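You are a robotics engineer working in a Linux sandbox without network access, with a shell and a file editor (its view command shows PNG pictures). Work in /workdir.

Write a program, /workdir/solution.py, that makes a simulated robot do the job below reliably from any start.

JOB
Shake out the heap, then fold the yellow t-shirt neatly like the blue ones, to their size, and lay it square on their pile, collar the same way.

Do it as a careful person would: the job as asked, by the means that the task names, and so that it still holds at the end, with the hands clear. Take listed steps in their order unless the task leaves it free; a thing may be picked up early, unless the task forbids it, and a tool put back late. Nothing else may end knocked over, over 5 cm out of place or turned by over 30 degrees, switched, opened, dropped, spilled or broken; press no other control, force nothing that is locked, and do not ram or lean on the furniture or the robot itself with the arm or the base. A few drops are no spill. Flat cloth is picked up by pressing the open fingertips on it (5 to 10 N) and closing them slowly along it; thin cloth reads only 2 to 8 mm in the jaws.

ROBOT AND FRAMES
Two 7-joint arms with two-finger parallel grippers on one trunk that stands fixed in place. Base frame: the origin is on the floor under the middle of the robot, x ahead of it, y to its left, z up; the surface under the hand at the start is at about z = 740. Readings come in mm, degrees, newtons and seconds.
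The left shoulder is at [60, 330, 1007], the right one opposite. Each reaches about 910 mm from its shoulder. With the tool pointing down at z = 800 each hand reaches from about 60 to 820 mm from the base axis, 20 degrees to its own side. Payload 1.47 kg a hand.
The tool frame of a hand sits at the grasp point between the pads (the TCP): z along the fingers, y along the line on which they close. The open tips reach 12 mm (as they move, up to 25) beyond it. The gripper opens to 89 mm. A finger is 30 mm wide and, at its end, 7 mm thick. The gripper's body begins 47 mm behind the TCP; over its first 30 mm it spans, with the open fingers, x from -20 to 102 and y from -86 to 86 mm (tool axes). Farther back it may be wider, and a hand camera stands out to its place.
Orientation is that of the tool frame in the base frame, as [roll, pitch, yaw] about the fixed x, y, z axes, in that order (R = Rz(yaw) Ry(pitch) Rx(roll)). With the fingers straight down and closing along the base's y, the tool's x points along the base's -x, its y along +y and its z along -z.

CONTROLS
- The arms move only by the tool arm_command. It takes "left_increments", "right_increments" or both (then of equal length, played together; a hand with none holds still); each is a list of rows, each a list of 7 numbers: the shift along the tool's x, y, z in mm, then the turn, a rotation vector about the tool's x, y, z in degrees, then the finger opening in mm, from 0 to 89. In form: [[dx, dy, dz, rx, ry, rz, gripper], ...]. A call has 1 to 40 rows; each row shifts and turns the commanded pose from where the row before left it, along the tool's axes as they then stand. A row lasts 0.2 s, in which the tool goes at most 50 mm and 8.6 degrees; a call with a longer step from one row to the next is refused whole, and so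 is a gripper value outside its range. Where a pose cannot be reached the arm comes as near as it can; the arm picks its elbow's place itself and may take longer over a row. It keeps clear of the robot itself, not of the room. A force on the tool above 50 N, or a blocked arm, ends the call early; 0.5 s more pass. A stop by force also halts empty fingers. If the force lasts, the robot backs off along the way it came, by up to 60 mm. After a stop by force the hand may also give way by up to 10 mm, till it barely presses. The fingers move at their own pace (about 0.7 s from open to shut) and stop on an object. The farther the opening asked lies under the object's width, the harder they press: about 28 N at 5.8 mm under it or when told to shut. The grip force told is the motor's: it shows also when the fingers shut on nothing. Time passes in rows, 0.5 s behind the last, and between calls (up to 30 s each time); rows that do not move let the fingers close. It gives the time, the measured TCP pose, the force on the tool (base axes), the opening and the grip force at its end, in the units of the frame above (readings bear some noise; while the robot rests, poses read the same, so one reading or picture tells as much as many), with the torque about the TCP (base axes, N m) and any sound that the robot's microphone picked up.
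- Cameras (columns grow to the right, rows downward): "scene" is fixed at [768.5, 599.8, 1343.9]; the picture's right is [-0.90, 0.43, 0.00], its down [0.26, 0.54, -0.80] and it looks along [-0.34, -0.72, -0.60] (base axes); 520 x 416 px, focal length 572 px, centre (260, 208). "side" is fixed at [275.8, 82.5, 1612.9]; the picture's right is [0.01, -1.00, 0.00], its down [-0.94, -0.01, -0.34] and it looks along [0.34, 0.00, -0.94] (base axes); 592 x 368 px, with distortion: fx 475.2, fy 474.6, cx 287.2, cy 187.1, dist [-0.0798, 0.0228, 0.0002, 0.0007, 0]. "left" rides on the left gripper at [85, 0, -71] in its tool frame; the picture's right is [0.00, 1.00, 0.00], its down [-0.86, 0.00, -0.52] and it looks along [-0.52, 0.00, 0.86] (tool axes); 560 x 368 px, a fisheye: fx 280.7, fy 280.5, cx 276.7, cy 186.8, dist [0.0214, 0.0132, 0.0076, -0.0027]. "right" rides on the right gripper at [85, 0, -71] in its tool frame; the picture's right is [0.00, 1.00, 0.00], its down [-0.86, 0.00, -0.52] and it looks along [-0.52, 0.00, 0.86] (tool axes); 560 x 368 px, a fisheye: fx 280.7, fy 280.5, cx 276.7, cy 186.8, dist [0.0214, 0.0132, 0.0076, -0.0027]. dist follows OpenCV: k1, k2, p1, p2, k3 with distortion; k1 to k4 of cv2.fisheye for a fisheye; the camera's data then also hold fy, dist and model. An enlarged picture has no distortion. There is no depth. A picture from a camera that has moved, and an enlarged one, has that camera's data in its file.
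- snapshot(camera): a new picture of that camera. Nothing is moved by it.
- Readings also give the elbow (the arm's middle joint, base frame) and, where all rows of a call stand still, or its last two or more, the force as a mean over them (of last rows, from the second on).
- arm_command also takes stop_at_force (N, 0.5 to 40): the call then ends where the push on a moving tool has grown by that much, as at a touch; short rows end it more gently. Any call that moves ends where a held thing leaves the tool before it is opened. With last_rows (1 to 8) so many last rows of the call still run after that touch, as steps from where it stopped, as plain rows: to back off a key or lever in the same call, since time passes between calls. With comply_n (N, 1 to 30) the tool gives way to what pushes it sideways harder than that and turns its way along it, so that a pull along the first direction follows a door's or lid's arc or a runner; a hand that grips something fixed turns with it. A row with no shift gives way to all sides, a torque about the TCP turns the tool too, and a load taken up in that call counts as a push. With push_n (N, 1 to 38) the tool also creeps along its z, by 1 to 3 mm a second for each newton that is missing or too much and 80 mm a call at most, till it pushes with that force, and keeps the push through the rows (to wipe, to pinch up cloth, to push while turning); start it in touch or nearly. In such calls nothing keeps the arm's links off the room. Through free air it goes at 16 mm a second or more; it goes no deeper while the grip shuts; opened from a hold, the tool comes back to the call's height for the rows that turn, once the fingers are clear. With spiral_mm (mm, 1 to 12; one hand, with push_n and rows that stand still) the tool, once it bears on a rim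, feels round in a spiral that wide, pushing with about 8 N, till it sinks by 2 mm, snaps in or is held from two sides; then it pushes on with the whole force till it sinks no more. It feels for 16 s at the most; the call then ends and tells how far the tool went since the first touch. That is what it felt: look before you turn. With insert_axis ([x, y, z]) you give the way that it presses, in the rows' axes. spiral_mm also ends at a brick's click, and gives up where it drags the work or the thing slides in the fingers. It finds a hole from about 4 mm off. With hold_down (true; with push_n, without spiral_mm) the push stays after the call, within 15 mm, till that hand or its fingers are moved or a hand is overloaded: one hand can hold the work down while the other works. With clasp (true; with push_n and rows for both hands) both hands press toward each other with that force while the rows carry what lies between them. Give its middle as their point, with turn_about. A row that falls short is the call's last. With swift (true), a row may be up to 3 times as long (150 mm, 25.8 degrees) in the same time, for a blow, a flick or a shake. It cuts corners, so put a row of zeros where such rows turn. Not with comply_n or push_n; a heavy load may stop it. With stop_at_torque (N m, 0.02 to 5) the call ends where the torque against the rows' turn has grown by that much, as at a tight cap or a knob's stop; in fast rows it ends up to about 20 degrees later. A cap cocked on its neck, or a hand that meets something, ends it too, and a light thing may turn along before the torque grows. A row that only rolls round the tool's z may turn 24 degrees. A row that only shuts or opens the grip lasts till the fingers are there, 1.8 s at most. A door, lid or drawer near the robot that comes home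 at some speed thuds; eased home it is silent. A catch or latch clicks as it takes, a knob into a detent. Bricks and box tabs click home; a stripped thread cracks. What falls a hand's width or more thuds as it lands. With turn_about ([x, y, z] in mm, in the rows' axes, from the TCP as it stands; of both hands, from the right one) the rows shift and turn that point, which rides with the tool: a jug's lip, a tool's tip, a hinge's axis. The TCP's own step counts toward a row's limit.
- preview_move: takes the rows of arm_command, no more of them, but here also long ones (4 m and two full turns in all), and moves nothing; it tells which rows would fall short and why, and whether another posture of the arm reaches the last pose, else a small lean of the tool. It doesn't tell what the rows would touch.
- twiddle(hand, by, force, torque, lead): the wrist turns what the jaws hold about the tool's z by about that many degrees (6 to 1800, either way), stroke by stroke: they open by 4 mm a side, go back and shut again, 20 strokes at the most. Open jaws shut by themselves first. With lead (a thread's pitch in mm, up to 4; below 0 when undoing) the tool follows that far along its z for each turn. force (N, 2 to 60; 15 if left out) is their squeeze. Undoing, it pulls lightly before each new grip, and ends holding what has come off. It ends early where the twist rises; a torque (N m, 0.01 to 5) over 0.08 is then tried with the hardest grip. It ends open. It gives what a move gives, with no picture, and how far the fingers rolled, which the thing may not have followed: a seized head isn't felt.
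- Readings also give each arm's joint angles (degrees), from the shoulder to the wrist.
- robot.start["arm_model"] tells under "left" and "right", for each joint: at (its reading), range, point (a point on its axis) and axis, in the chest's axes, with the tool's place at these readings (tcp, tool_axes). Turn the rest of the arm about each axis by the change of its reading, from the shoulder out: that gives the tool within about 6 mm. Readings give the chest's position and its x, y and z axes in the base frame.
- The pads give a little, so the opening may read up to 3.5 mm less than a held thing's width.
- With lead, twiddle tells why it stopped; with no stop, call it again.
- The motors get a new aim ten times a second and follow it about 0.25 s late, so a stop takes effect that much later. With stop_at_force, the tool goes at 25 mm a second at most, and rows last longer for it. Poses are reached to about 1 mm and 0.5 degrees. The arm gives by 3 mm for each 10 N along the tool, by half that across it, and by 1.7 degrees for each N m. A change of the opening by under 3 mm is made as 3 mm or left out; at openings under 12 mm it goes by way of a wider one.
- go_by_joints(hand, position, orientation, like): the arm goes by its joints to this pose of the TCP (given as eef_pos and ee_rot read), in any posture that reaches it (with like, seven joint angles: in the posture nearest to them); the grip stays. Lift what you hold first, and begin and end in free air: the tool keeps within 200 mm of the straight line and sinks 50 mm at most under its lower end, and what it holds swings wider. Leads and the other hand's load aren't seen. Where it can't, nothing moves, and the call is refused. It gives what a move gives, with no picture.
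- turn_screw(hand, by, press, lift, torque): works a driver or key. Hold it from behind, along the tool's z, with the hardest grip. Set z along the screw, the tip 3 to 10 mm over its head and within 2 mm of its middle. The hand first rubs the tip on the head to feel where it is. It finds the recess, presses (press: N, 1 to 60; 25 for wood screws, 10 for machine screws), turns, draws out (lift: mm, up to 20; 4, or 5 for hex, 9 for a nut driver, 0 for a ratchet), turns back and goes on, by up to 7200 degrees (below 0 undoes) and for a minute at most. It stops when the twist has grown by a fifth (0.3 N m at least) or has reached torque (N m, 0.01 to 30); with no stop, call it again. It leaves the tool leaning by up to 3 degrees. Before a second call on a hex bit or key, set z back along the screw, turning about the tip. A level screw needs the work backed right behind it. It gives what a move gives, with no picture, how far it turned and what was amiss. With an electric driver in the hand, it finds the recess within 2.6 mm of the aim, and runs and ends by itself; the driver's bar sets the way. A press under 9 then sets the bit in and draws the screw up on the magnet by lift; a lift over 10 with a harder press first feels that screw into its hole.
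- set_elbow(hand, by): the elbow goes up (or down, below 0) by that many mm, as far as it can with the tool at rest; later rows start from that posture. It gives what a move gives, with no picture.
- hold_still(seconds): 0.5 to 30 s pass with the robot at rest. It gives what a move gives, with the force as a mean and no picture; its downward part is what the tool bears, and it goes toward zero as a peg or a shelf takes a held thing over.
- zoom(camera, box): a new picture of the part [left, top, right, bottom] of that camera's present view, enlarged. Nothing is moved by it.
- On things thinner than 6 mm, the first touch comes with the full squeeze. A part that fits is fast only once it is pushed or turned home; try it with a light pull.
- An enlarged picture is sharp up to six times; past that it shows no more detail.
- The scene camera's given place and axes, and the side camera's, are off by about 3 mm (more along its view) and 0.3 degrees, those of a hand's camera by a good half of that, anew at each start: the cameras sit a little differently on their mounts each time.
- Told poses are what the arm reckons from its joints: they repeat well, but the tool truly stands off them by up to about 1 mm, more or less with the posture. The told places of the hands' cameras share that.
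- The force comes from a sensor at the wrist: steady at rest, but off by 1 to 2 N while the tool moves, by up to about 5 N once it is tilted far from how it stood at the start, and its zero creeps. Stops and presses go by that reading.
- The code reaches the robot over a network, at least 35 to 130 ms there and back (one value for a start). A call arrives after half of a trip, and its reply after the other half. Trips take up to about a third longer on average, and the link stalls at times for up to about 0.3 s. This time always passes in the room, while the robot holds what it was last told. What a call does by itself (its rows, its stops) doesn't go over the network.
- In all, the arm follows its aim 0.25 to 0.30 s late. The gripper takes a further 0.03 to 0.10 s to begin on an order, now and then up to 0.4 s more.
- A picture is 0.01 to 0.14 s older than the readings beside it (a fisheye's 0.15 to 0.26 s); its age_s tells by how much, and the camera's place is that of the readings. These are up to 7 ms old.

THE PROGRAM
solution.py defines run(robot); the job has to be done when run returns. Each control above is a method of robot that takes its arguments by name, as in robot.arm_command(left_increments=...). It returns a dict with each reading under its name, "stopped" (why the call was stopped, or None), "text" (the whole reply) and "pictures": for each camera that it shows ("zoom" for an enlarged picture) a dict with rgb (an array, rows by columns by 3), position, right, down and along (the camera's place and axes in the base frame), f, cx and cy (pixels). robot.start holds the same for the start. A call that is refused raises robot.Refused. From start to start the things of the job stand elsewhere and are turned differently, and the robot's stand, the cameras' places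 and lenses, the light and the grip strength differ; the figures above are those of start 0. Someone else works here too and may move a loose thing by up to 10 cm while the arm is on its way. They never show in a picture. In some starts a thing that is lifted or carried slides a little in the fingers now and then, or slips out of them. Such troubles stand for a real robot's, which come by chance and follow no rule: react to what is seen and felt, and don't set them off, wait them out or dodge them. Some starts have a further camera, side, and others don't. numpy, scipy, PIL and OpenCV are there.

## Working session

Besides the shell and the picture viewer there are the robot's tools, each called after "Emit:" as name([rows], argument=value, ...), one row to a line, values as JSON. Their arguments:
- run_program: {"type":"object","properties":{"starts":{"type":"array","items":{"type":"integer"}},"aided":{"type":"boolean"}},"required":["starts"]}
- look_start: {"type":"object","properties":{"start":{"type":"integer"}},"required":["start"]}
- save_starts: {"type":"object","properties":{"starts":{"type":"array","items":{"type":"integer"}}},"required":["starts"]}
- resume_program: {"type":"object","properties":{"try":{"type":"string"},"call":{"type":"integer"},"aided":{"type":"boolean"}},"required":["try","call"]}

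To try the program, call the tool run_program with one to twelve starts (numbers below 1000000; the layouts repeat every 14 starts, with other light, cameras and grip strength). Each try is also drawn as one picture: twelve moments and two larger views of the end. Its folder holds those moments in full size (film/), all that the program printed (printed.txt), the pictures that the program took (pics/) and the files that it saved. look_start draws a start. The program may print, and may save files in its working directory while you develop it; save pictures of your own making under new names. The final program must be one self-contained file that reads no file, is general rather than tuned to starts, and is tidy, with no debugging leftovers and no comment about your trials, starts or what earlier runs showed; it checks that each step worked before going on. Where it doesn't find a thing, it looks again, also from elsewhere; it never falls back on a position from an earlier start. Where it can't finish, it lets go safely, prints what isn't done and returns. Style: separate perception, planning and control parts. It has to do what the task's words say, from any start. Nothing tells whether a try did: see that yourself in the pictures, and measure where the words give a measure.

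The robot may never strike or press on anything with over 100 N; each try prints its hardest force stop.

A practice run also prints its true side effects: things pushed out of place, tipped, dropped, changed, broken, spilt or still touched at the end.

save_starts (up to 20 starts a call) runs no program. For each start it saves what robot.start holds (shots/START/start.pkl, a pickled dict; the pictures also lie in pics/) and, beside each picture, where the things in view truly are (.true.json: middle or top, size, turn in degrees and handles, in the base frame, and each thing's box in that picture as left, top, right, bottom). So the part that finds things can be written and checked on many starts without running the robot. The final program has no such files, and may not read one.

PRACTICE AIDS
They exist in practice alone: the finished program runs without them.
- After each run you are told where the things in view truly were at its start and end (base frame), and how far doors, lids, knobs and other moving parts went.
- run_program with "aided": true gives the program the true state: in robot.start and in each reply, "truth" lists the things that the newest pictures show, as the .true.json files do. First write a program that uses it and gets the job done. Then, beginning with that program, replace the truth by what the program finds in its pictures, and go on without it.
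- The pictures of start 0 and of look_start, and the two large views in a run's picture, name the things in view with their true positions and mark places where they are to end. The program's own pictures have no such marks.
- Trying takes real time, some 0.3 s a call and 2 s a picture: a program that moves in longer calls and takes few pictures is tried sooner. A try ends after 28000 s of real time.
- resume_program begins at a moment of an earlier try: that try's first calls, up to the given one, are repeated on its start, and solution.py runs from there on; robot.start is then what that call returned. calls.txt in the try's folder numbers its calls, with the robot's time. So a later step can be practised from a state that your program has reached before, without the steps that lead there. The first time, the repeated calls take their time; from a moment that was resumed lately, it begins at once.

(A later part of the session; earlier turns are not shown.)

View /workdir/tmp/m0.jpg

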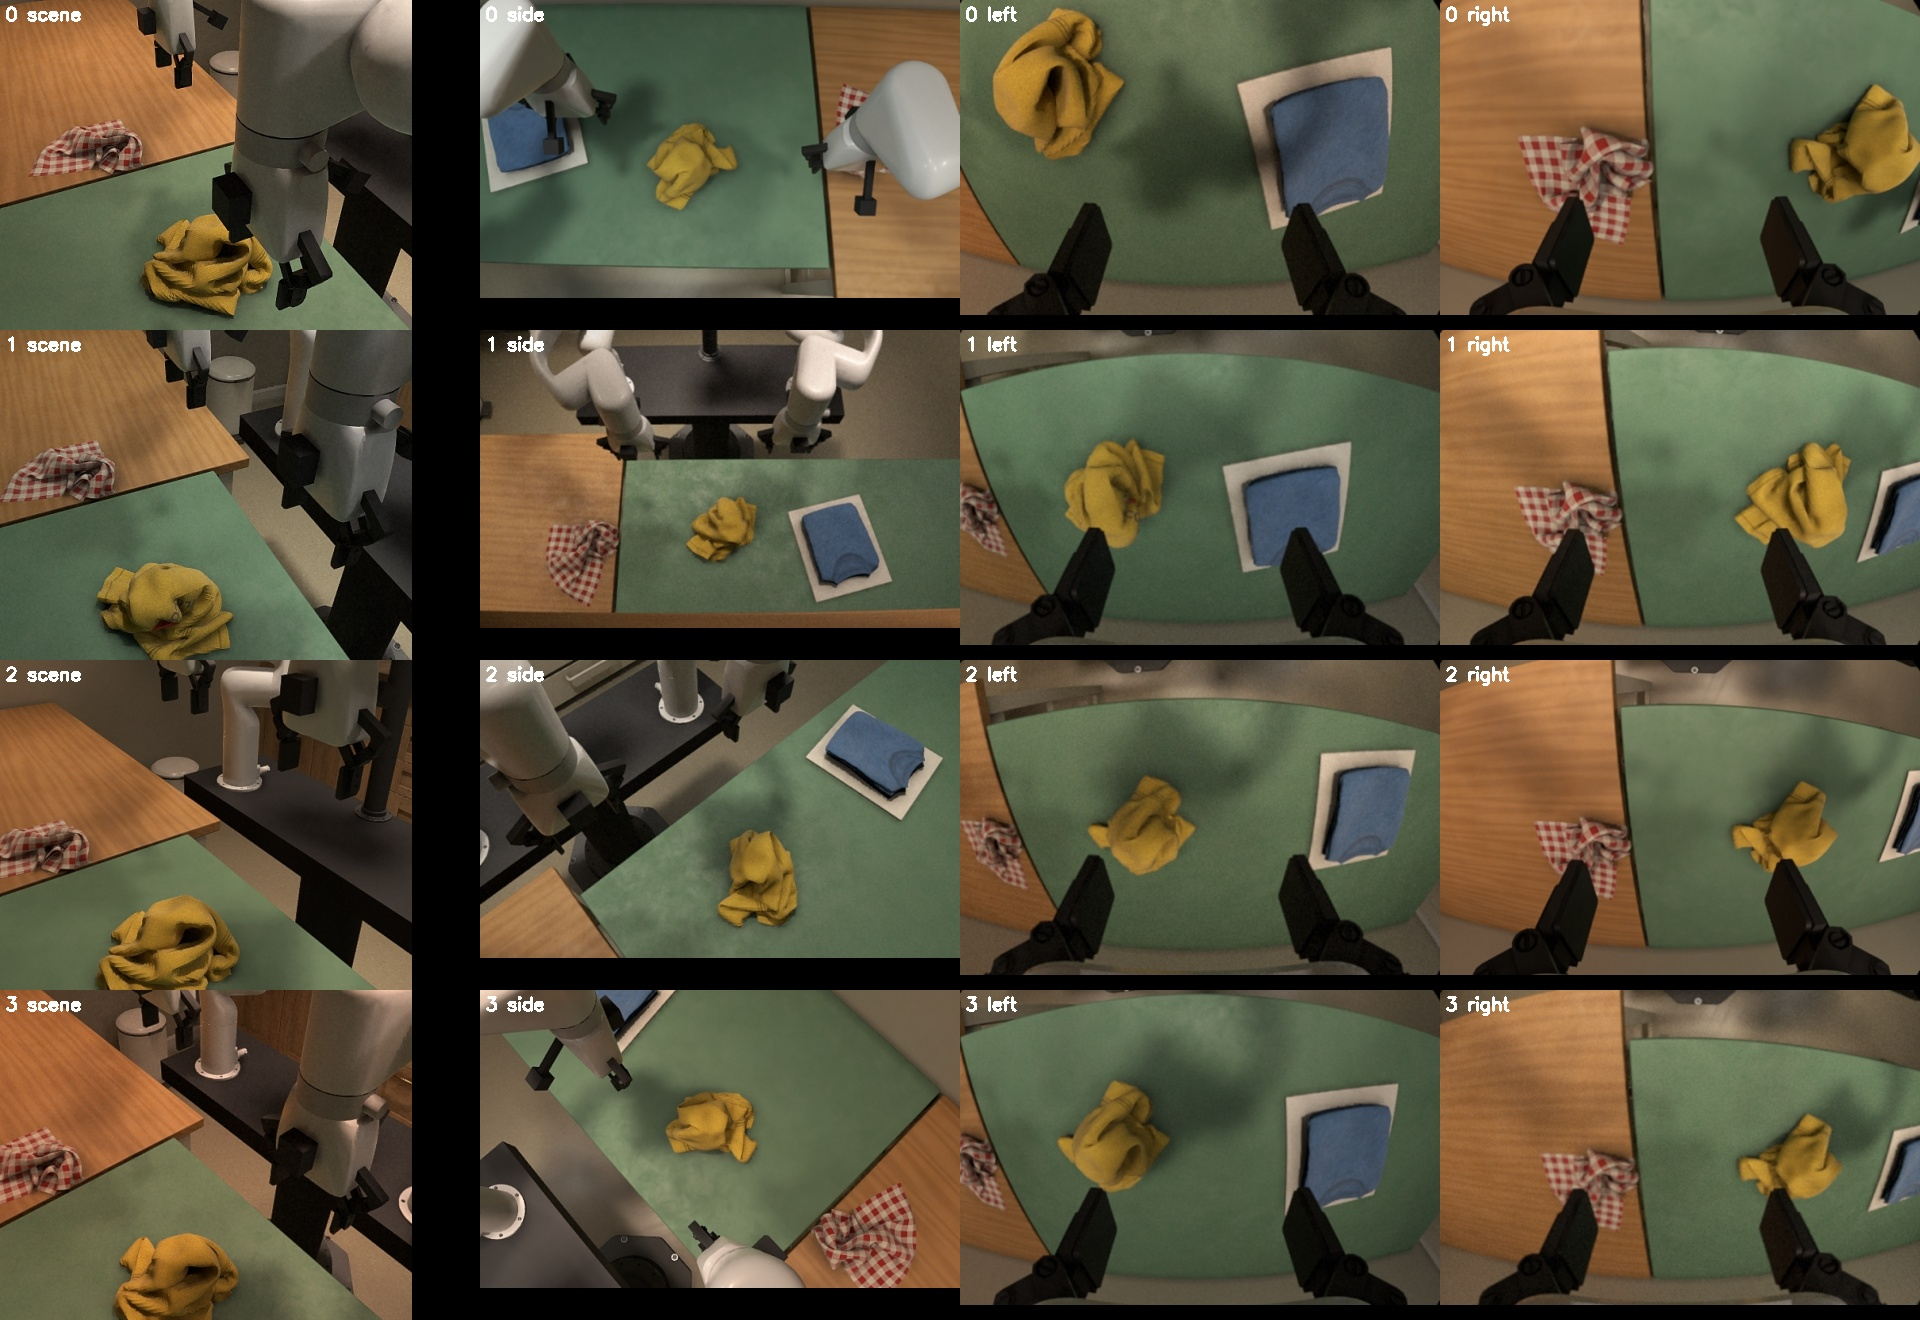

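View /workdir/tmp/m1.jpg

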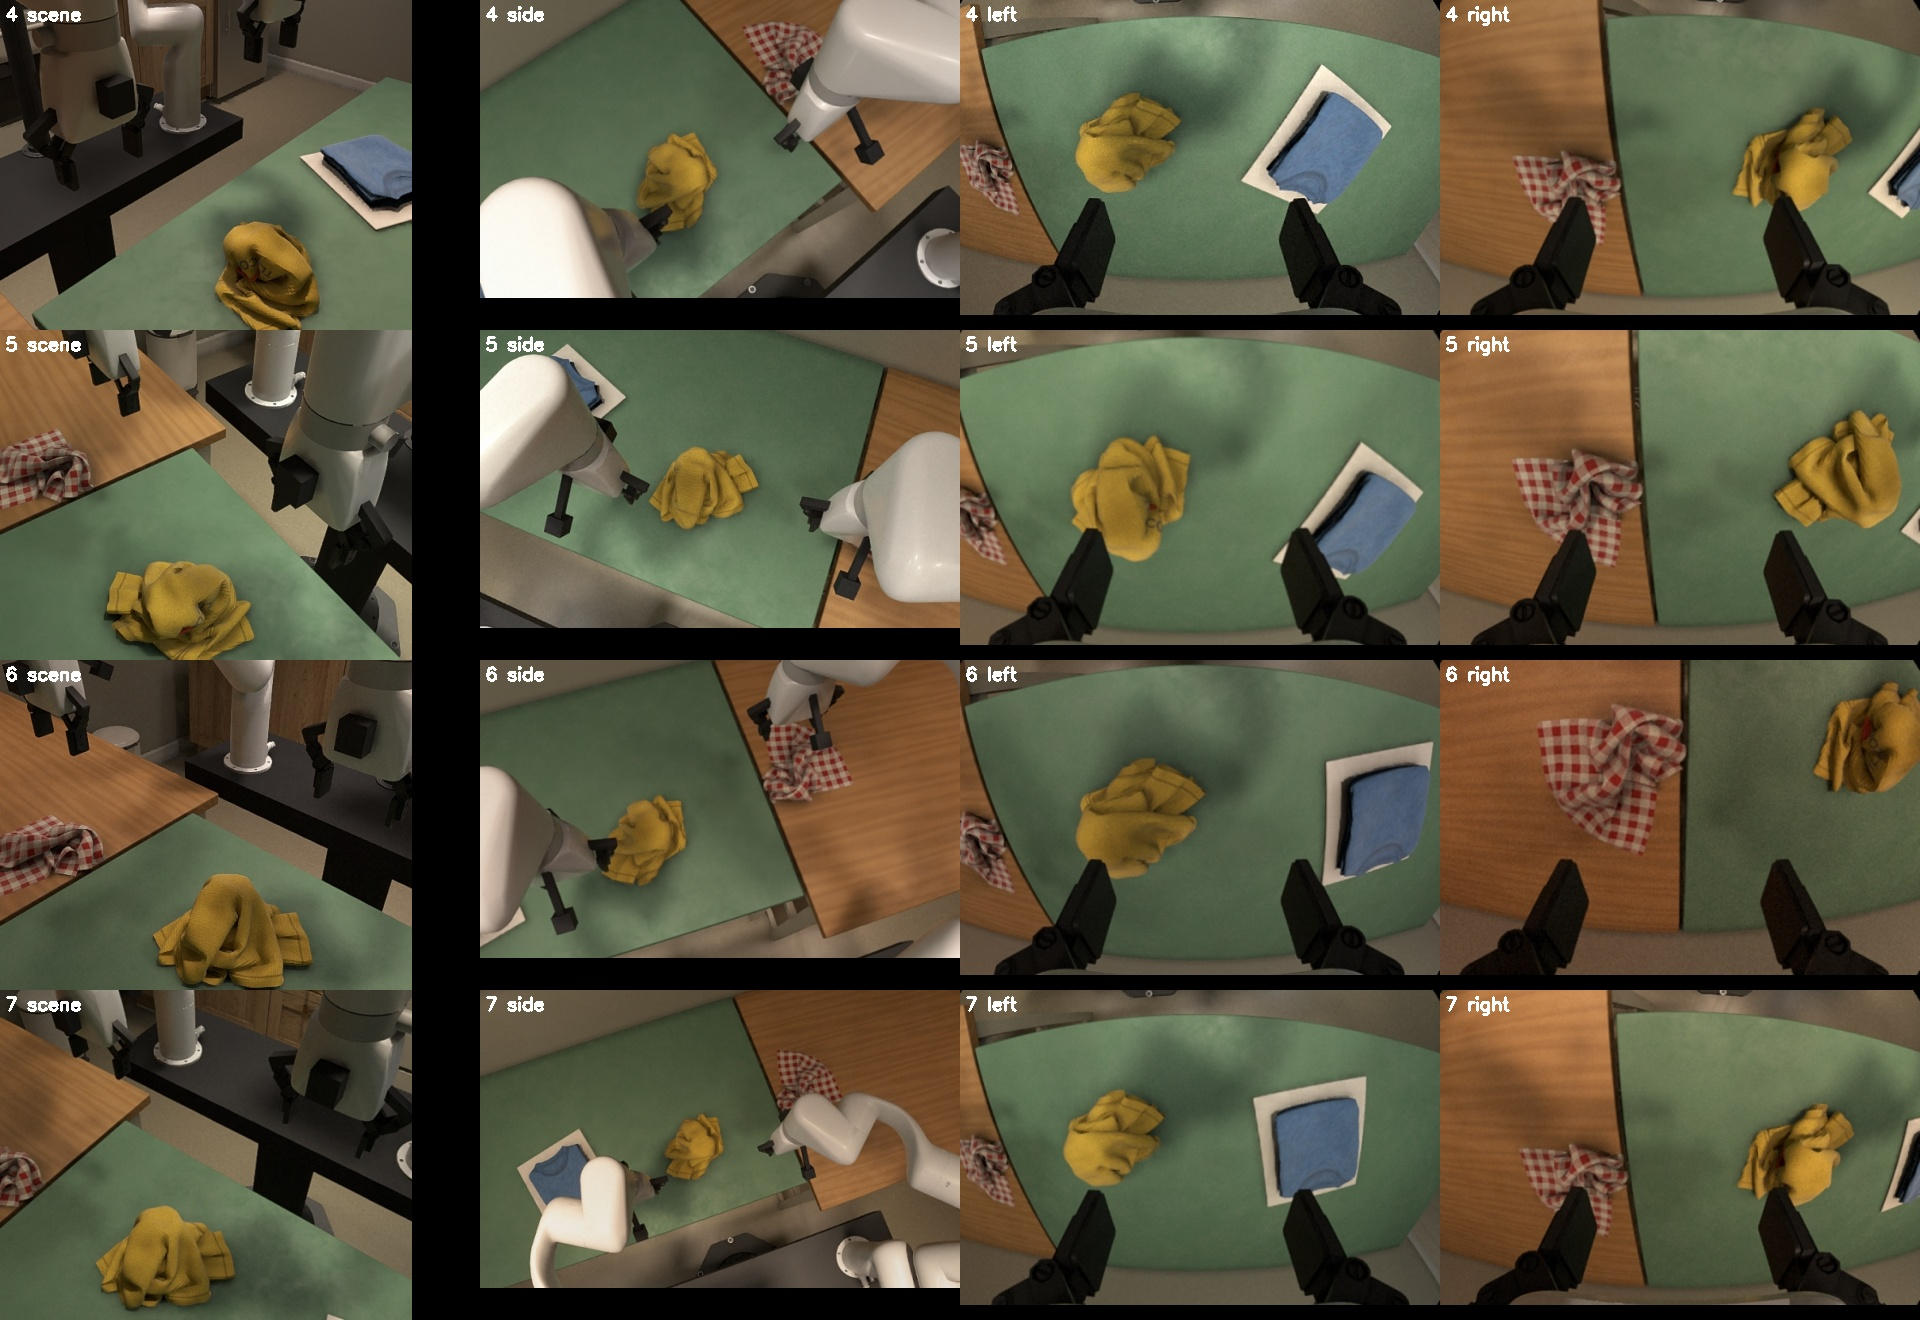

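View /workdir/tmp/m2.jpg

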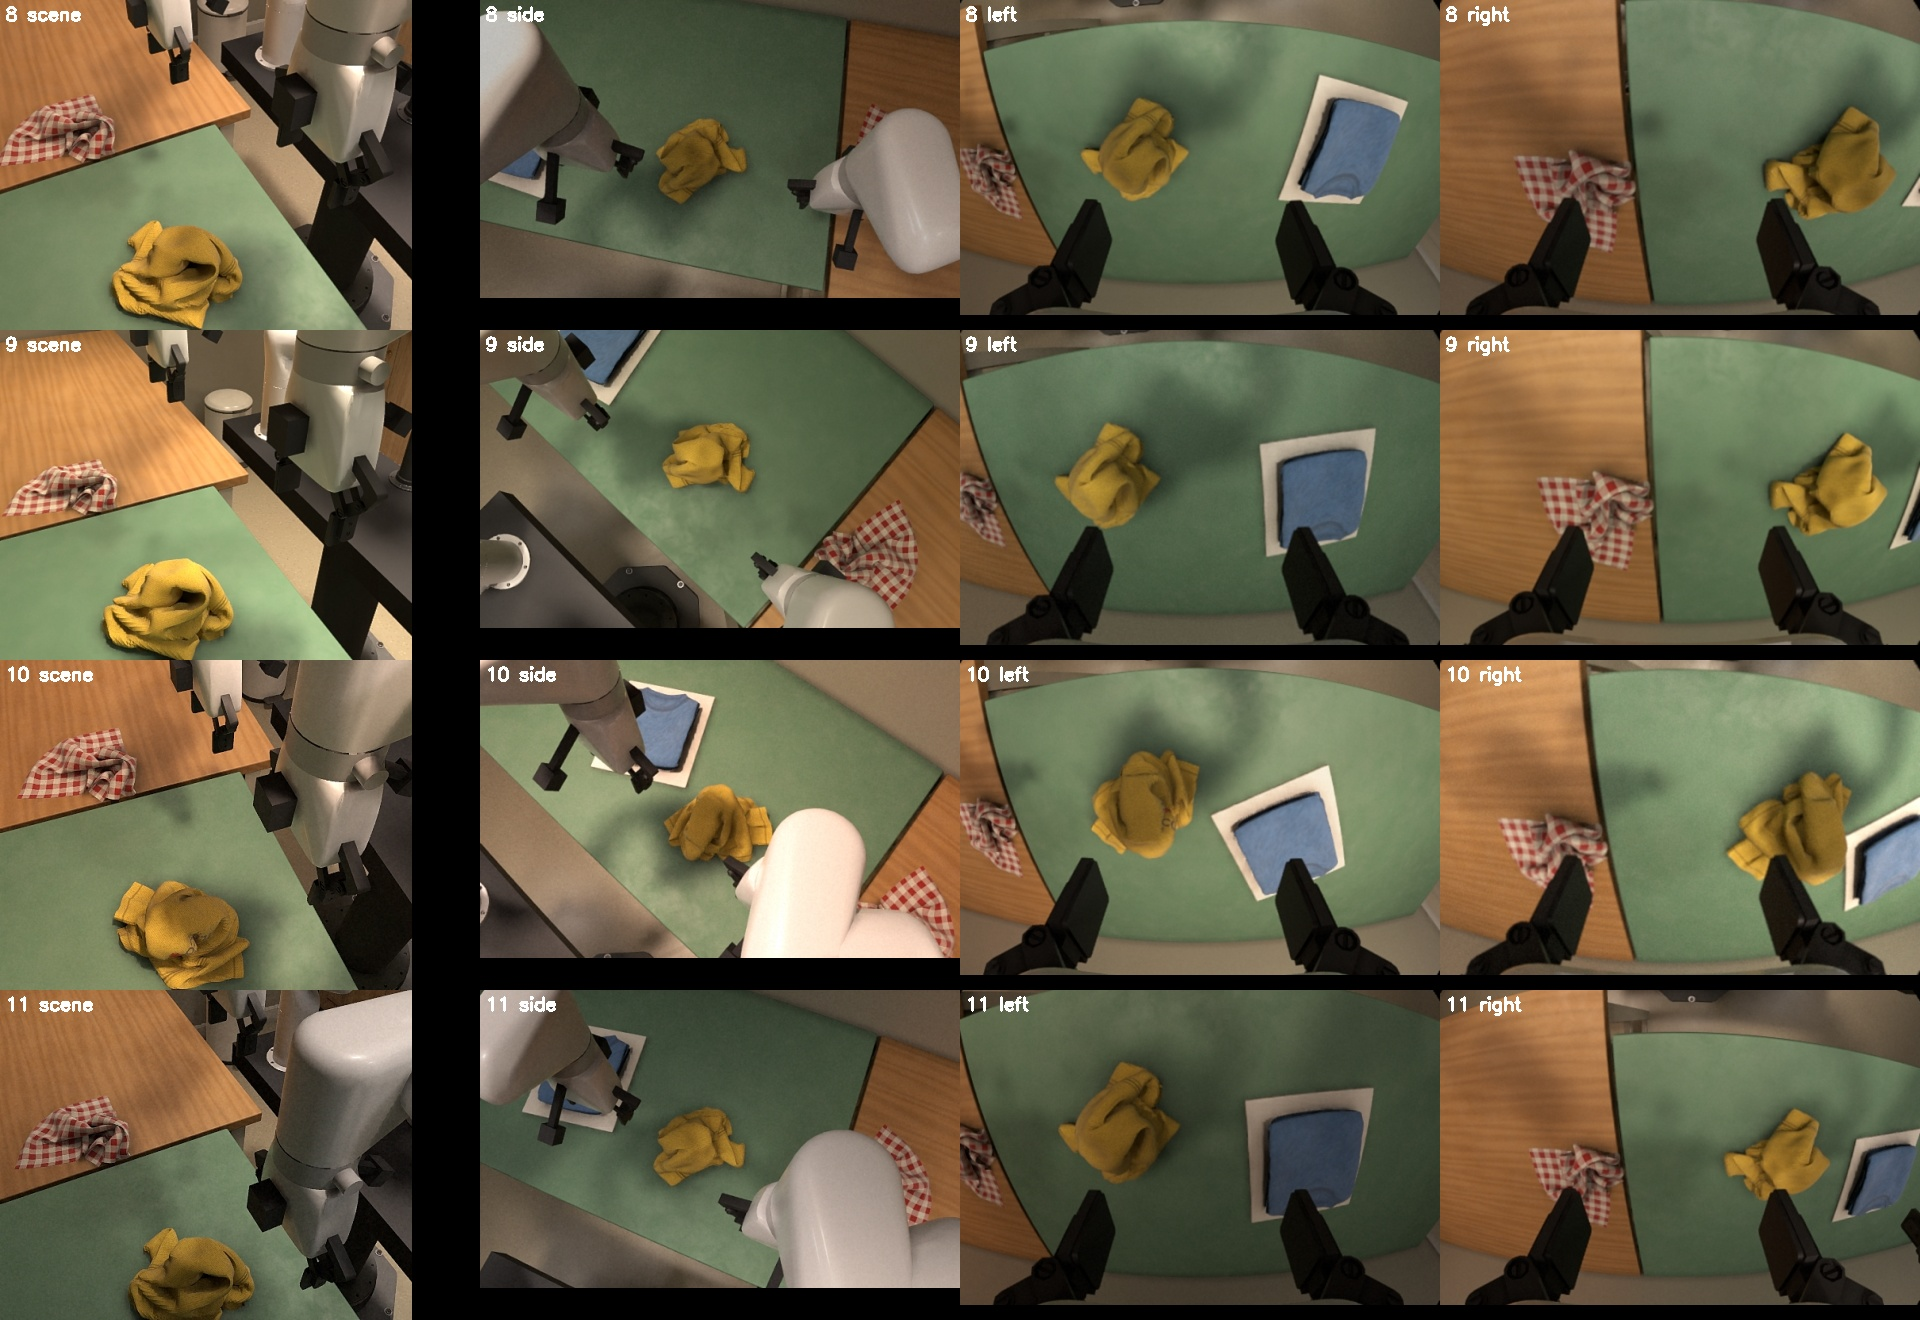

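```bash
cd /workdir; which gcc g++ cc clang tcc rustc go as ld; python3 -V; python3 -c "
import pkgutil; print(sorted(m.name for m in pkgutil.iter_modules() if 'site-packages' in str(m.module_finder) or 'dist-packages' in str(m.module_finder)))"; lscpu | head -30; df -h /workdir
```

```text
Python 3.13.15
['OpenGL', 'PIL', 'absl', 'etils', 'fsspec', 'glfw', 'importlib_resources', 'mujoco', 'numpy', 'scipy', 'typing_extensions', 'zipp']
Filesystem      Size  Used Avail Use% Mounted on
/dev/vda        252G  1.4G   80G   2% /which: no gcc in (/usr/local/sbin:/usr/local/bin:/usr/sbin:/usr/bin:/sbin:/bin)
which: no g++ in (/usr/local/sbin:/usr/local/bin:/usr/sbin:/usr/bin:/sbin:/bin)
which: no cc in (/usr/local/sbin:/usr/local/bin:/usr/sbin:/usr/bin:/sbin:/bin)
which: no clang in (/usr/local/sbin:/usr/local/bin:/usr/sbin:/usr/bin:/sbin:/bin)
which: no tcc in (/usr/local/sbin:/usr/local/bin:/usr/sbin:/usr/bin:/sbin:/bin)
which: no rustc in (/usr/local/sbin:/usr/local/bin:/usr/sbin:/usr/bin:/sbin:/bin)
which: no go in (/usr/local/sbin:/usr/local/bin:/usr/sbin:/usr/bin:/sbin:/bin)
which: no as in (/usr/local/sbin:/usr/local/bin:/usr/sbin:/usr/bin:/sbin:/bin)
which: no ld in (/usr/local/sbin:/usr/local/bin:/usr/sbin:/usr/bin:/sbin:/bin)
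bash: lscpu: command not found
```

Emit:
look_start(start=1)

```text
t: 0.0
left_eef_pos: [418.1, 198.2, 1035.1]
left_ee_rot: [180.0, -0.1, -179.9]
left_wrist_force: [0.0, 0.0, 0.0]
left_wrist_torque: [0.0, 0.0, 0.0]
left_finger_gap: 88.8
left_finger_force: 0.1
left_joint angles: [38.5, -19.6, -15.7, 124.6, -5.3, 74.4, -154.8]
left_elbow: [29.0, 373.0, 1300.0]
right_eef_pos: [427.3, -177.0, 1019.0]
right_ee_rot: [-180.0, 0.0, -179.9]
right_wrist_force: [0.0, 0.0, 0.0]
right_wrist_torque: [0.0, 0.0, 0.0]
right_finger_gap: 88.8
right_finger_force: 0.0
right_joint angles: [82.1, -26.1, -50.1, 123.5, -20.5, 74.9, -139.5]
right_elbow: [86.1, -433.0, 1284.9]
chest position: [0.1, 0.1, 1007.1]
chest axes: [[1.0, 0.0004, 0.0], [-0.0004, 1.0, 0.0], [0.0, 0.0, 1.0]]
pictures: runs/002_start1/pics/000_scene.png, runs/002_start1/pics/000_right.png, runs/002_start1/pics/000_left.png, runs/002_start1/pics/000_side.png
```

```bash
cd /workdir; cat > dev/e1.py <<'E'

def run(robot):
    g = Rig(robot)
    T = time.time()
    def lap(tag):
        nonlocal T
        g.report(tag); print("   real", round(time.time() - T, 1), list(g.last.get("pictures", {}))); T = time.time()
    lap("start")
    th = robot.start["truth"]
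    th = th["things"] if isinstance(th, dict) else th
    sh = [t for t in th if "yellow" in t["name"]][0]
    c = np.array(sh["centre"])
    look = rot([0, 1, 0], 15) @ DOWN
    g.move({"left": ([450, 350, 1200], look), "right": ([450, -50, 1200], look)})
    print(g.last["text"])
    lap("look")
    v = g.snap("left"); v2 = g.snap("right"); lap("snaps")
    bl = [t for t in th if "blue" in t["name"]][0]
    u = v.project(bl["centre"]); g.zoom("left", [u[0] - 100, u[1] - 90, u[0] + 100, u[1] + 90])
    u = v2.project(c); g.zoom("right", [u[0] - 90, u[1] - 80, u[0] + 90, u[1] + 80]); lap("zooms")
    g.move({"left": ([c[0], c[1], 900], DOWN), "right": ([450, -350, 1100], DOWN)}); lap("above")
    g.move({"left": ([c[0], c[1], 790], DOWN)}); lap("down")
    g.move({"left": (None, None, 0), "rows": 4}, {"rows": 2}); lap("shut")
    H = frame([1, -1, -0.3], [-1, 1, 0])
    g.move({"left": ([500, 100, 1100], DOWN)}, {"left": ([520, 60, 1450], H)}); lap("lift")
    C = frame([0.1, 1, 0], [0, 0, 1])
    g.move({"right": ([480, -350, 1100], frame([0.1, 1, -0.3], [0, 0, -1]))}); lap("rlook")
    g.snap("right"); g.snap("scene"); g.snap("side"); lap("snaps")
E
cat dev/lib0.py dev/e1.py > solution.py
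```

```text
(no output)
```

Emit:
run_program(starts=[0], aided=true)

```text
start 0: the program ran to its end; ended at 19 s after 13 calls; force stops 0; side effects: cook tee is still touched; picture: runs/003_start0/film.png
truly, at the start (base frame, mm): yellow t-shirt middle [554.0, 148.0, 775.0], its own corners (two of the hem, then the upper outer ends) [[562.0, 192.0, 741.0], [582.0, 142.0, 742.0], [564.0, 33.0, 741.0], [497.0, 188.0, 741.0]], the middle of its top edge [554.0, 119.0, 796.0], 18% lying open; napkin middle [619.0, -275.0, 753.0], its own corners [[577.0, -242.0, 741.0], [625.0, -181.0, 743.0], [789.0, -252.0, 741.0], [544.0, -397.0, 741.0]], 41% lying open; folded blue t-shirt middle [651.0, 537.0, 779.0], turned -70.0 degrees; folded blue t-shirt middle [660.0, 546.0, 758.0], turned -72.0 degrees; white laundry board middle [655.0, 543.0, 744.0], turned -71.0 degrees
truly, at the end (base frame, mm): yellow t-shirt middle [550.0, 35.0, 1403.0], its own corners (two of the hem, then the upper outer ends) [[612.0, 22.0, 1292.0], [579.0, 24.0, 1354.0], [518.0, -44.0, 1390.0], [550.0, 18.0, 1236.0]], the middle of its top edge [534.0, 45.0, 1448.0], 12% lying open; napkin middle [619.0, -275.0, 753.0], its own corners [[577.0, -242.0, 741.0], [625.0, -181.0, 743.0], [789.0, -252.0, 741.0], [544.0, -397.0, 741.0]], 41% lying open
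 -121.7]
     right [450.6, -348.8, 1099.8] [180.0, 0.0, -180.0] F [0.0, 0.1, -0.2] gap 88.9 0.1 [28.9, -18.9, -25.9, 112.1, -8.2, 85.0, -175.1]
     {'name': 'yellow t-shirt', 'centre': [553.0, 147.0, 765.0], 'corners': [[448.0, 161.0, 746.0], [557.0, 41.0, 749.0], [662.0, 120.0, 742.0], [556.0, 241.0, 748.0]], 'top_z': 835.0, 'own_corners': [[562.0, 192.0, 741.0], [582.0, 141.0, 741.0], [549.0, 43.0, 747.0], [497.0, 188.0, 741.0]], 'lies_open': 0.18, 'neck': [557.0, 143.0, 768.0]}
   real 71.2 []
[lift] t=15.4 stop=None
     left [520.5, 62.2, 1450.6] [-179.3, 78.3, 135.5] F [-0.3, 1.5, -1.4] gap 9.7 23.8 [122.7, -53.3, -46.3, 94.6, -70.9, 46.6, -154.8]
     right [450.5, -348.6, 1099.9] [180.0, 0.1, -180.0] F [0.1, 0.0, 0.0] gap 88.9 0.0 [28.9, -18.9, -25.9, 112.1, -8.2, 85.0, -175.0]
     {'name': 'yellow t-shirt', 'centre': [550.0, 34.0, 1405.0], 'corners': [[509.0, -37.0, 1399.0], [578.0, -69.0, 1413.0], [635.0, 80.0, 1351.0], [493.0, 102.0, 1432.0]], 'top_z': 1516.0, 'own_corners': [[618.0, 19.0, 1295.0], [583.0, 22.0, 1356.0], [518.0, -45.0, 1391.0], [554.0, 15.0, 1239.0]], 'lies_open': 0.13, 'neck': [533.0, 45.0, 1450.0]}
   real 52.6 []
[rlook] t=18.6 stop=None
     left [520.7, 62.2, 1449.8] [-179.1, 78.3, 135.8] F [0.3, 1.5, -1.3] gap 9.7 23.7 [122.6, -53.4, -46.4, 94.7, -71.0, 46.5, -154.7]
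     right [467.9, -350.1, 1100.5] [160.4, 43.6, -142.0] F [-0.4, 0.5, -0.1] gap 88.9 0.1 [106.6, -115.6, -34.7, 122.0, -65.8, 104.8, -175.3]
     {'name': 'yellow t-shirt', 'centre': [550.0, 35.0, 1403.0], 'corners': [[508.0, -36.0, 1398.0], [578.0, -68.0, 1411.0], [632.0, 82.0, 1348.0], [493.0, 102.0, 1431.0]], 'top_z': 1515.0, 'own_corners': [[613.0, 21.0, 1292.0], [580.0, 24.0, 1354.0], [518.0, -44.0, 1390.0], [552.0, 18.0, 1236.0]], 'lies_open': 0.12, 'neck': [533.0, 45.0, 1448.0]}
   real 34.7 []
[snaps] t=18.6 stop=None
     left [520.7, 62.2, 1449.8] [-179.1, 78.3, 135.8] F [0.3, 1.5, -1.3] gap 9.7 23.7 [122.6, -53.4, -46.4, 94.7, -71.0, 46.5, -154.7]
     right [467.9, -350.1, 1100.5] [160.4, 43.6, -142.0] F [-0.4, 0.5, -0.1] gap 88.9 0.1 [106.6, -115.6, -34.7, 122.0, -65.8, 104.8, -175.3]
     {'name': 'yellow t-shirt', 'centre': [550.0, 35.0, 1403.0], 'corners': [[508.0, -36.0, 1398.0], [578.0, -68.0, 1411.0], [632.0, 82.0, 1348.0], [493.0, 102.0, 1431.0]], 'top_z': 1515.0, 'own_corners': [[613.0, 21.0, 1292.0], [580.0, 24.0, 1354.0], [518.0, -44.0, 1390.0], [552.0, 18.0, 1236.0]], 'lies_open': 0.12, 'neck': [533.0, 45.0, 1448.0]}
   real 6.6 []
```

```bash
cd /workdir; ls -R runs/003_start0; cat runs/003_start0/calls.txt; grep -E "real|^\[" runs/003_start0/printed.txt; sed -n 1,30p runs/003_start0/printed.txt | cut -c1-400
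```

```text
runs/003_start0:
calls.txt
film
film.png
pics
printed.txt
solution.py

runs/003_start0/film:
00_0s.png
01_0s.png
02_5s.png
03_5s.png
04_11s.png
05_11s.png
06_19s.png
07_19s.png
08_19s.png
09_19s.png
10_19s.png
11_19s.png

runs/003_start0/pics:
000_left.json
000_left.png
000_right.json
000_right.png
000_scene.json
000_scene.png
000_side.json
000_side.png
002_left.json
002_left.png
003_right.json
003_right.png
004_zoom.json
004_zoom.png
005_zoom.json
005_zoom.png
014_right.json
014_right.png
015_scene.json
015_scene.png
016_side.json
016_side.png
1 2.0 s arm_command
2 2.0 s snapshot
3 2.1 s snapshot
4 2.2 s zoom
5 2.2 s zoom
6 5.4 s arm_command
7 6.6 s arm_command
8 10.8 s arm_command
9 15.4 s arm_command
10 18.6 s arm_command
11 18.6 s snapshot
12 18.7 s snapshot
13 18.8 s snapshot
[start] t=0.0 stop=None
   real 0.0 ['scene', 'right', 'left', 'side']
[look] t=2.0 stop=None
   real 2.2 []
[snaps] t=2.0 stop=None
   real 3.1 []
[zooms] t=2.0 stop=None
   real 2.5 []
[above] t=5.4 stop=None
   real 3.7 []
[down] t=6.6 stop=None
   real 6.9 []
[shut] t=10.8 stop=None
   real 71.2 []
[lift] t=15.4 stop=None
   real 52.6 []
[rlook] t=18.6 stop=None
   real 34.7 []
[snaps] t=18.6 stop=None
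   real 6.6 []
[start] t=0.0 stop=None
     left [577.6, 334.5, 977.0] [-180.0, 0.1, -179.8] F [0.0, 0.0, 0.0] gap 88.9 0.1 [112.7, -52.5, -84.5, 100.7, -52.2, 87.8, -145.4]
     right [489.5, -141.7, 972.7] [180.0, 0.1, -180.0] F [0.0, 0.0, 0.0] gap 88.9 0.0 [18.5, -0.3, 5.1, 116.4, 0.0, 63.8, -156.4]
     {'name': 'yellow t-shirt', 'centre': [554.0, 148.0, 775.0], 'corners': [[451.0, 158.0, 747.0], [561.0, 29.0, 751.0], [661.0, 120.0, 742.0], [556.0, 242.0, 747.0]], 'top_z': 857.0, 'own_corners': [[562.0, 192.0, 741.0], [582.0, 142.0, 742.0], [564.0, 33.0, 741.0], [497.0, 188.0, 741.0]], 'lies_open': 0.18, 'neck': [554.0, 119.0, 796.0]}
   real 0.0 ['scene', 'right', 'left', 'side']
t: 2.0
left_eef_pos: [450.5, 349.5, 1200.6]
left_ee_rot: [-179.9, -14.9, -179.9]
left_wrist_force: [0.4, -0.7, 0.1]
left_wrist_torque: [0.08, 0.06, -0.02]
left_finger_gap: 88.9
left_finger_force: 0.0
left_joint angles: [113.9, -35.6, -74.6, 69.3, -30.7, 128.9, -152.0]
left_elbow: [170.9, 455.0, 1253.0]
right_eef_pos: [450.6, -50.5, 1200.0]
right_ee_rot: [-179.9, -15.0, 179.9]
right_wrist_force: [0.5, 0.4, -0.5]
right_wrist_torque: [-0.06, 0.08, 0.02]
right_finger_gap: 88.9
right_finger_force: 0.1
right_joint angles: [25.3, 26.3, 11.0, 40.6, 4.6, 125.7, -142.0]
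right_elbow: [215.1, -246.0, 1246.8]
left joints allow a turn about the tool's z of: [50.0, -350.0]
right joints allow a turn about the tool's z of: [330.0, -30.0]
chest position: [0.1, 0.1, 1007.1]
chest axes: [[1.0, 0.0001, -0.0001], [-0.0001, 1.0, 0.0], [0.0001, 0.0, 1.0]]
[look] t=2.0 stop=None
     left [450.5, 349.5, 1200.6] [-179.9, -14.9, -179.9] F [0.4, -0.7, 0.1] gap 88.9 0.0 [113.9, -35.6, -74.6, 69.3, -30.7, 128.9, -152.0]
     right [450.6, -50.5, 1200.0] [-179.9, -15.0, 179.9] F [0.5, 0.4, -0.5] gap 88.9 0.1 [25.3, 26.3, 11.0, 40.6, 4.6, 125.7, -142.0]
     {'name': 'yellow t-shirt', 'centre': [554.0, 148.0, 775.0], 'corners': [[451.0, 158.0, 747.0], [561.0, 29.0, 751.0], [661.0, 120.0, 742.0], [556.0, 242.0, 747.0]], 'top_z': 857.0, 'own_corners': [[562.0, 192.0, 741.0], [582.0, 142.0, 742.0], [564.0, 33.0, 741.0], [497.0, 188.0, 741.0]], 'lies_open': 0.18, 'neck': [554.0, 119.0, 796.0]}
```

View /workdir/runs/003_start0/film.png

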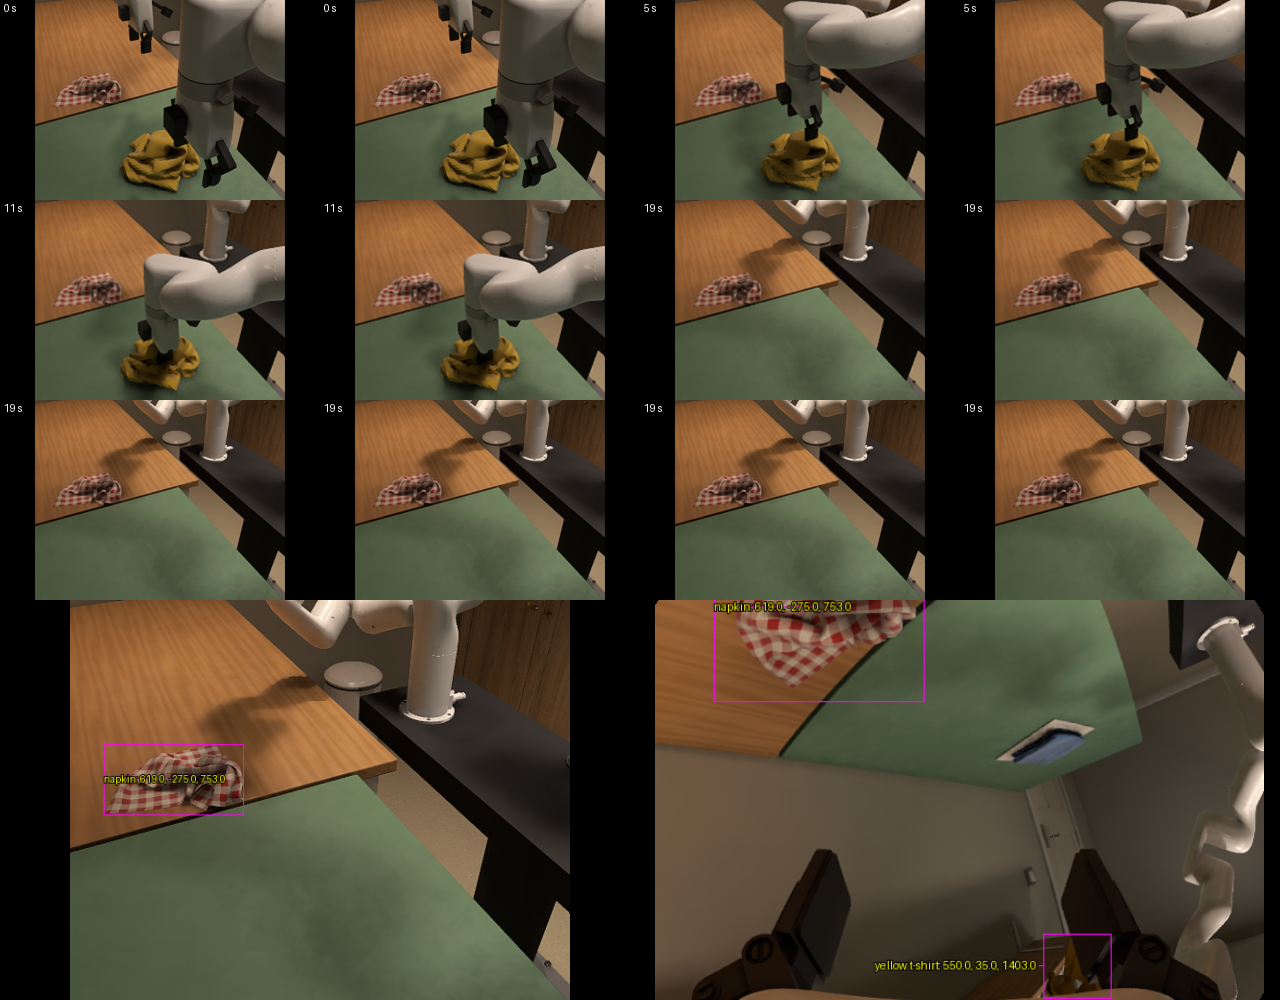

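```bash
cd /workdir; cat > dev/mont.py <<'E'
import sys,cv2,numpy as np,os
def mont(files,out,cols=3,W=560,H=420):
    ims=[]
    for f in files:
        im=cv2.imread(f) if isinstance(f,str) else f
        h,w=im.shape[:2]; sc=min(W/w,H/h)
        im=cv2.resize(im,None,fx=sc,fy=sc,interpolation=cv2.INTER_AREA if sc<1 else cv2.INTER_CUBIC)
        o=np.zeros((H,W,3),np.uint8); o[:im.shape[0],:im.shape[1]]=im[:H,:W]
        if isinstance(f,str): cv2.putText(o,'/'.join(f.split('/')[-3::2])[-36:],(5,15),0,0.45,(255,255,255),1)
        ims.append(o)
    while len(ims)%cols: ims.append(np.zeros((H,W,3),np.uint8))
    cv2.imwrite(out,np.vstack([np.hstack(ims[i:i+cols]) for i in range(0,len(ims),cols)]),[cv2.IMWRITE_JPEG_QUALITY,90])
if __name__=='__main__':
    a=sys.argv
    mont(a[5:],a[1],int(a[2]),int(a[3]),int(a[4]))
E
cd runs/003_start0/pics; python3 /workdir/dev/mont.py /workdir/tmp/a.jpg 3 600 480 002_left.png 003_right.png 016_side.png 004_zoom.png 005_zoom.png 014_right.png; cat 004_zoom.json; python3 -c "
import cv2; print(cv2.imread('004_zoom.png').shape)"
```

```text
{"position": [385.0, 349.1, 1291.0], "right": [-0.0037, 1.0, -0.0011], "down": [0.9599, 0.0038, 0.2803], "along": [0.2803, -0.0001, -0.9599], "f": 619.3, "cx": 27.7, "cy": 127.6, "age_s": 0.237}(560, 560, 3)
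```

View /workdir/tmp/a.jpg

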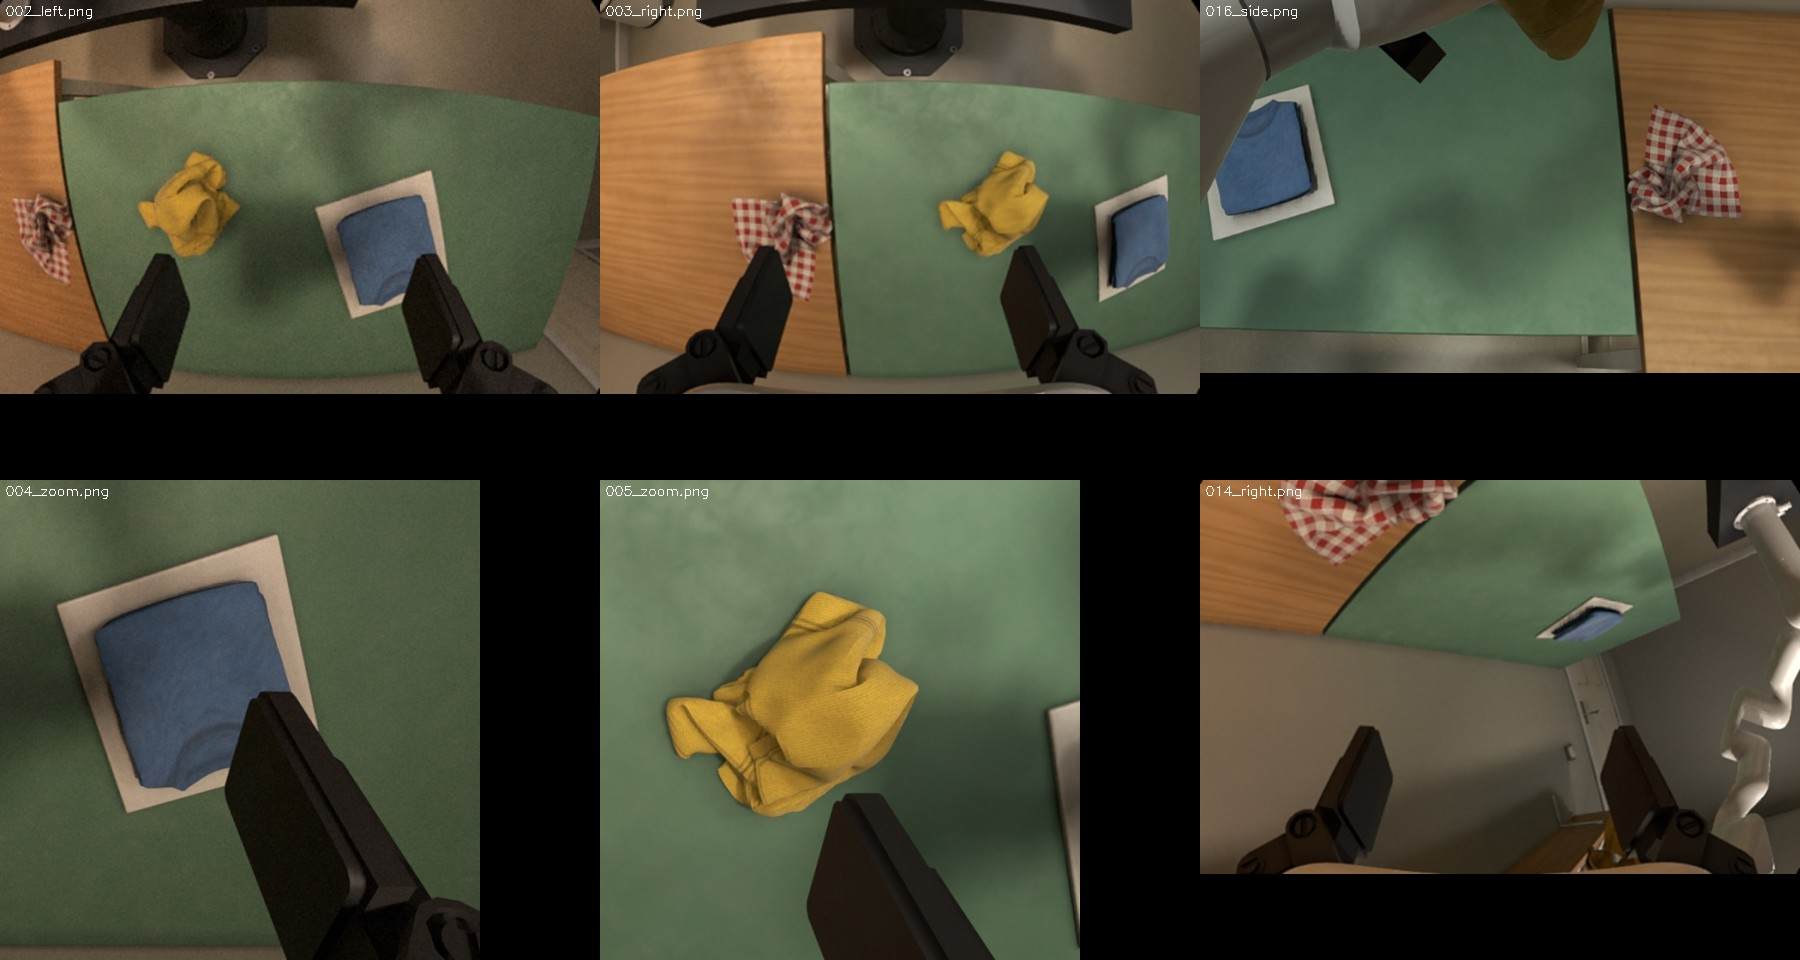

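```bash
cd /workdir; cat > dev/util.py <<'E'
import sys,json,glob,os; sys.path.insert(0,'/workdir/dev')
from lib0 import *
def load(png):
    j=json.load(open(png[:-4]+'.json')); j['rgb']=cv2.imread(png)[:,:,::-1].copy(); return j
def lv(png): return View(load(png))
def ortho(v,x0=150,x1=1050,y0=-500,y1=900,res=1.5,z=741,grid=True):
    X,Y=np.meshgrid(np.arange(x1,x0,-res),np.arange(y1,y0,-res),indexing='ij')
    u=v.project(np.stack([X,Y,np.full_like(X,z)],-1)).astype(np.float32)
    im=cv2.remap(v.rgb,u[...,0],u[...,1],cv2.INTER_CUBIC)[:,:,::-1].copy()
    if grid:
        for x in range(int(np.ceil(x0/100))*100,x1,100):
            r=int((x1-x)/res); cv2.putText(im,str(x),(0,r+4),0,0.4,(255,255,255),1)
            for y in range(int(np.ceil(y0/100))*100,y1,100):
                cv2.drawMarker(im,(int((y1-y)/res),r),(255,255,255),cv2.MARKER_CROSS,5)
        for y in range(int(np.ceil(y0/100))*100,y1,100): cv2.putText(im,str(y),(int((y1-y)/res)-12,10),0,0.4,(255,255,255),1)
    return im
E
python3 -c "
import sys; sys.path.insert(0,'dev')
from util import *
a=ortho(lv('runs/003_start0/pics/002_left.png'),x1=1150,y1=1200,res=2); b=ortho(lv('shots/10/pics/000_left.png'),x1=1150,y1=1200,res=2)
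cv2.imwrite('tmp/a.jpg',np.hstack([a,b]))"
cat > dev/e2.py <<'E'

SIDE = {"left": 1, "right": -1}
OTHER = {"left": "right", "right": "left"}

def aimed(h, down, az=45):
    a = np.array([np.cos(np.radians(az)), -SIDE[h] * np.sin(np.radians(az)), 0])
    d = np.radians(down)
    return frame(a * np.cos(d) - np.array([0, 0, np.sin(d)]), a * np.sin(d) + np.array([0, 0, np.cos(d)]))

def shirt(r):
    th = r["truth"]
    th = th["things"] if isinstance(th, dict) else th
    return [t for t in th if "yellow" in t["name"]][0]

def run(robot):
    g = Rig(robot)
    T = time.time()
    def lap(tag):
        nonlocal T
        g.report(tag); print("   real", round(time.time() - T, 1), time.strftime("%H:%M:%S")); T = time.time()
    lap("start")
    sh = shirt(robot.start)
    c = np.array(sh["centre"])
    y0 = c[1] - 30
    g.move({h: ([450, SIDE[h] * 250, 1050], DOWN) for h in HANDS})
    g.move({h: (None, rot([0, 0, 1], SIDE[h] * 135) @ DOWN) for h in HANDS} | {"turn": 23}, swift=True); lap("turned")
    def lookpose(h):
        R = aimed(h, 0, 60)
        return (np.array([520, y0, 1000]) - 270 * R[:, 2], R)
    g.move({"left": ([c[0], c[1], 900], aimed("left", 90)), "right": lookpose("right")})
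    g.move({"left": ([c[0], c[1], 812], None)}, {"left": (None, None, 0)}); lap("shut")
    g.move({"left": ([520, y0, 1100], aimed("left", 80))}, {"left": ([520, y0, 1430], aimed("left", 30))}); lap("lift")
    rows = []
    for k in range(2):
        rows += [{"left": ([520, y0, 1300], None), "step": 140}, {"left": ([520, y0, 1430], None), "step": 140}]
    g.move(*rows, {"rows": 3}, swift=True); lap("shake")
    h = "left"
    for k in range(2):
        o = OTHER[h]
        g.snap(o); g.snap(h)
        cs = np.array(shirt(g.last)["own_corners"]); tip = cs[np.argmin(cs[:, 2])]
        R = aimed(o, 20, 60)
        p = tip + [0, 0, 18]
        p[2] = max(p[2], 800)
        g.move({o: (p - 110 * R[:, 2], R, 89)}); g.snap(o)
        g.move({o: (p + 5 * R[:, 2], R)}, {o: (None, None, 0)}); lap("regrasp"); g.snap(o)
        g.move({s: ([520, y0 + SIDE[s] * 130, 1200], aimed(s, 70, 70)) for s in HANDS}); lap("level")
        if k == 1:
            break
        g.move({h: (None, None, 89)}, {h: lookpose(h), o: ([520, y0, 1430], aimed(o, 30))}, {"rows": 3}); lap("swapped")
        h = o
    g.snap("side"); g.snap("scene")
    for w in (230, 260, 290, 320, 350):
        g.move({s: ([520, y0 + SIDE[s] * w, 1200], aimed(s, 70, 70)) for s in HANDS}); lap("w%d" % w)
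        if abs(g.last["left_wrist_force"][1] - g.last["right_wrist_force"][1]) > 7:
            break
    g.snap("side"); g.snap("scene"); g.snap("left"); g.snap("right")
E
cat dev/lib0.py dev/e2.py > solution.py
```

```text
(no output)
```

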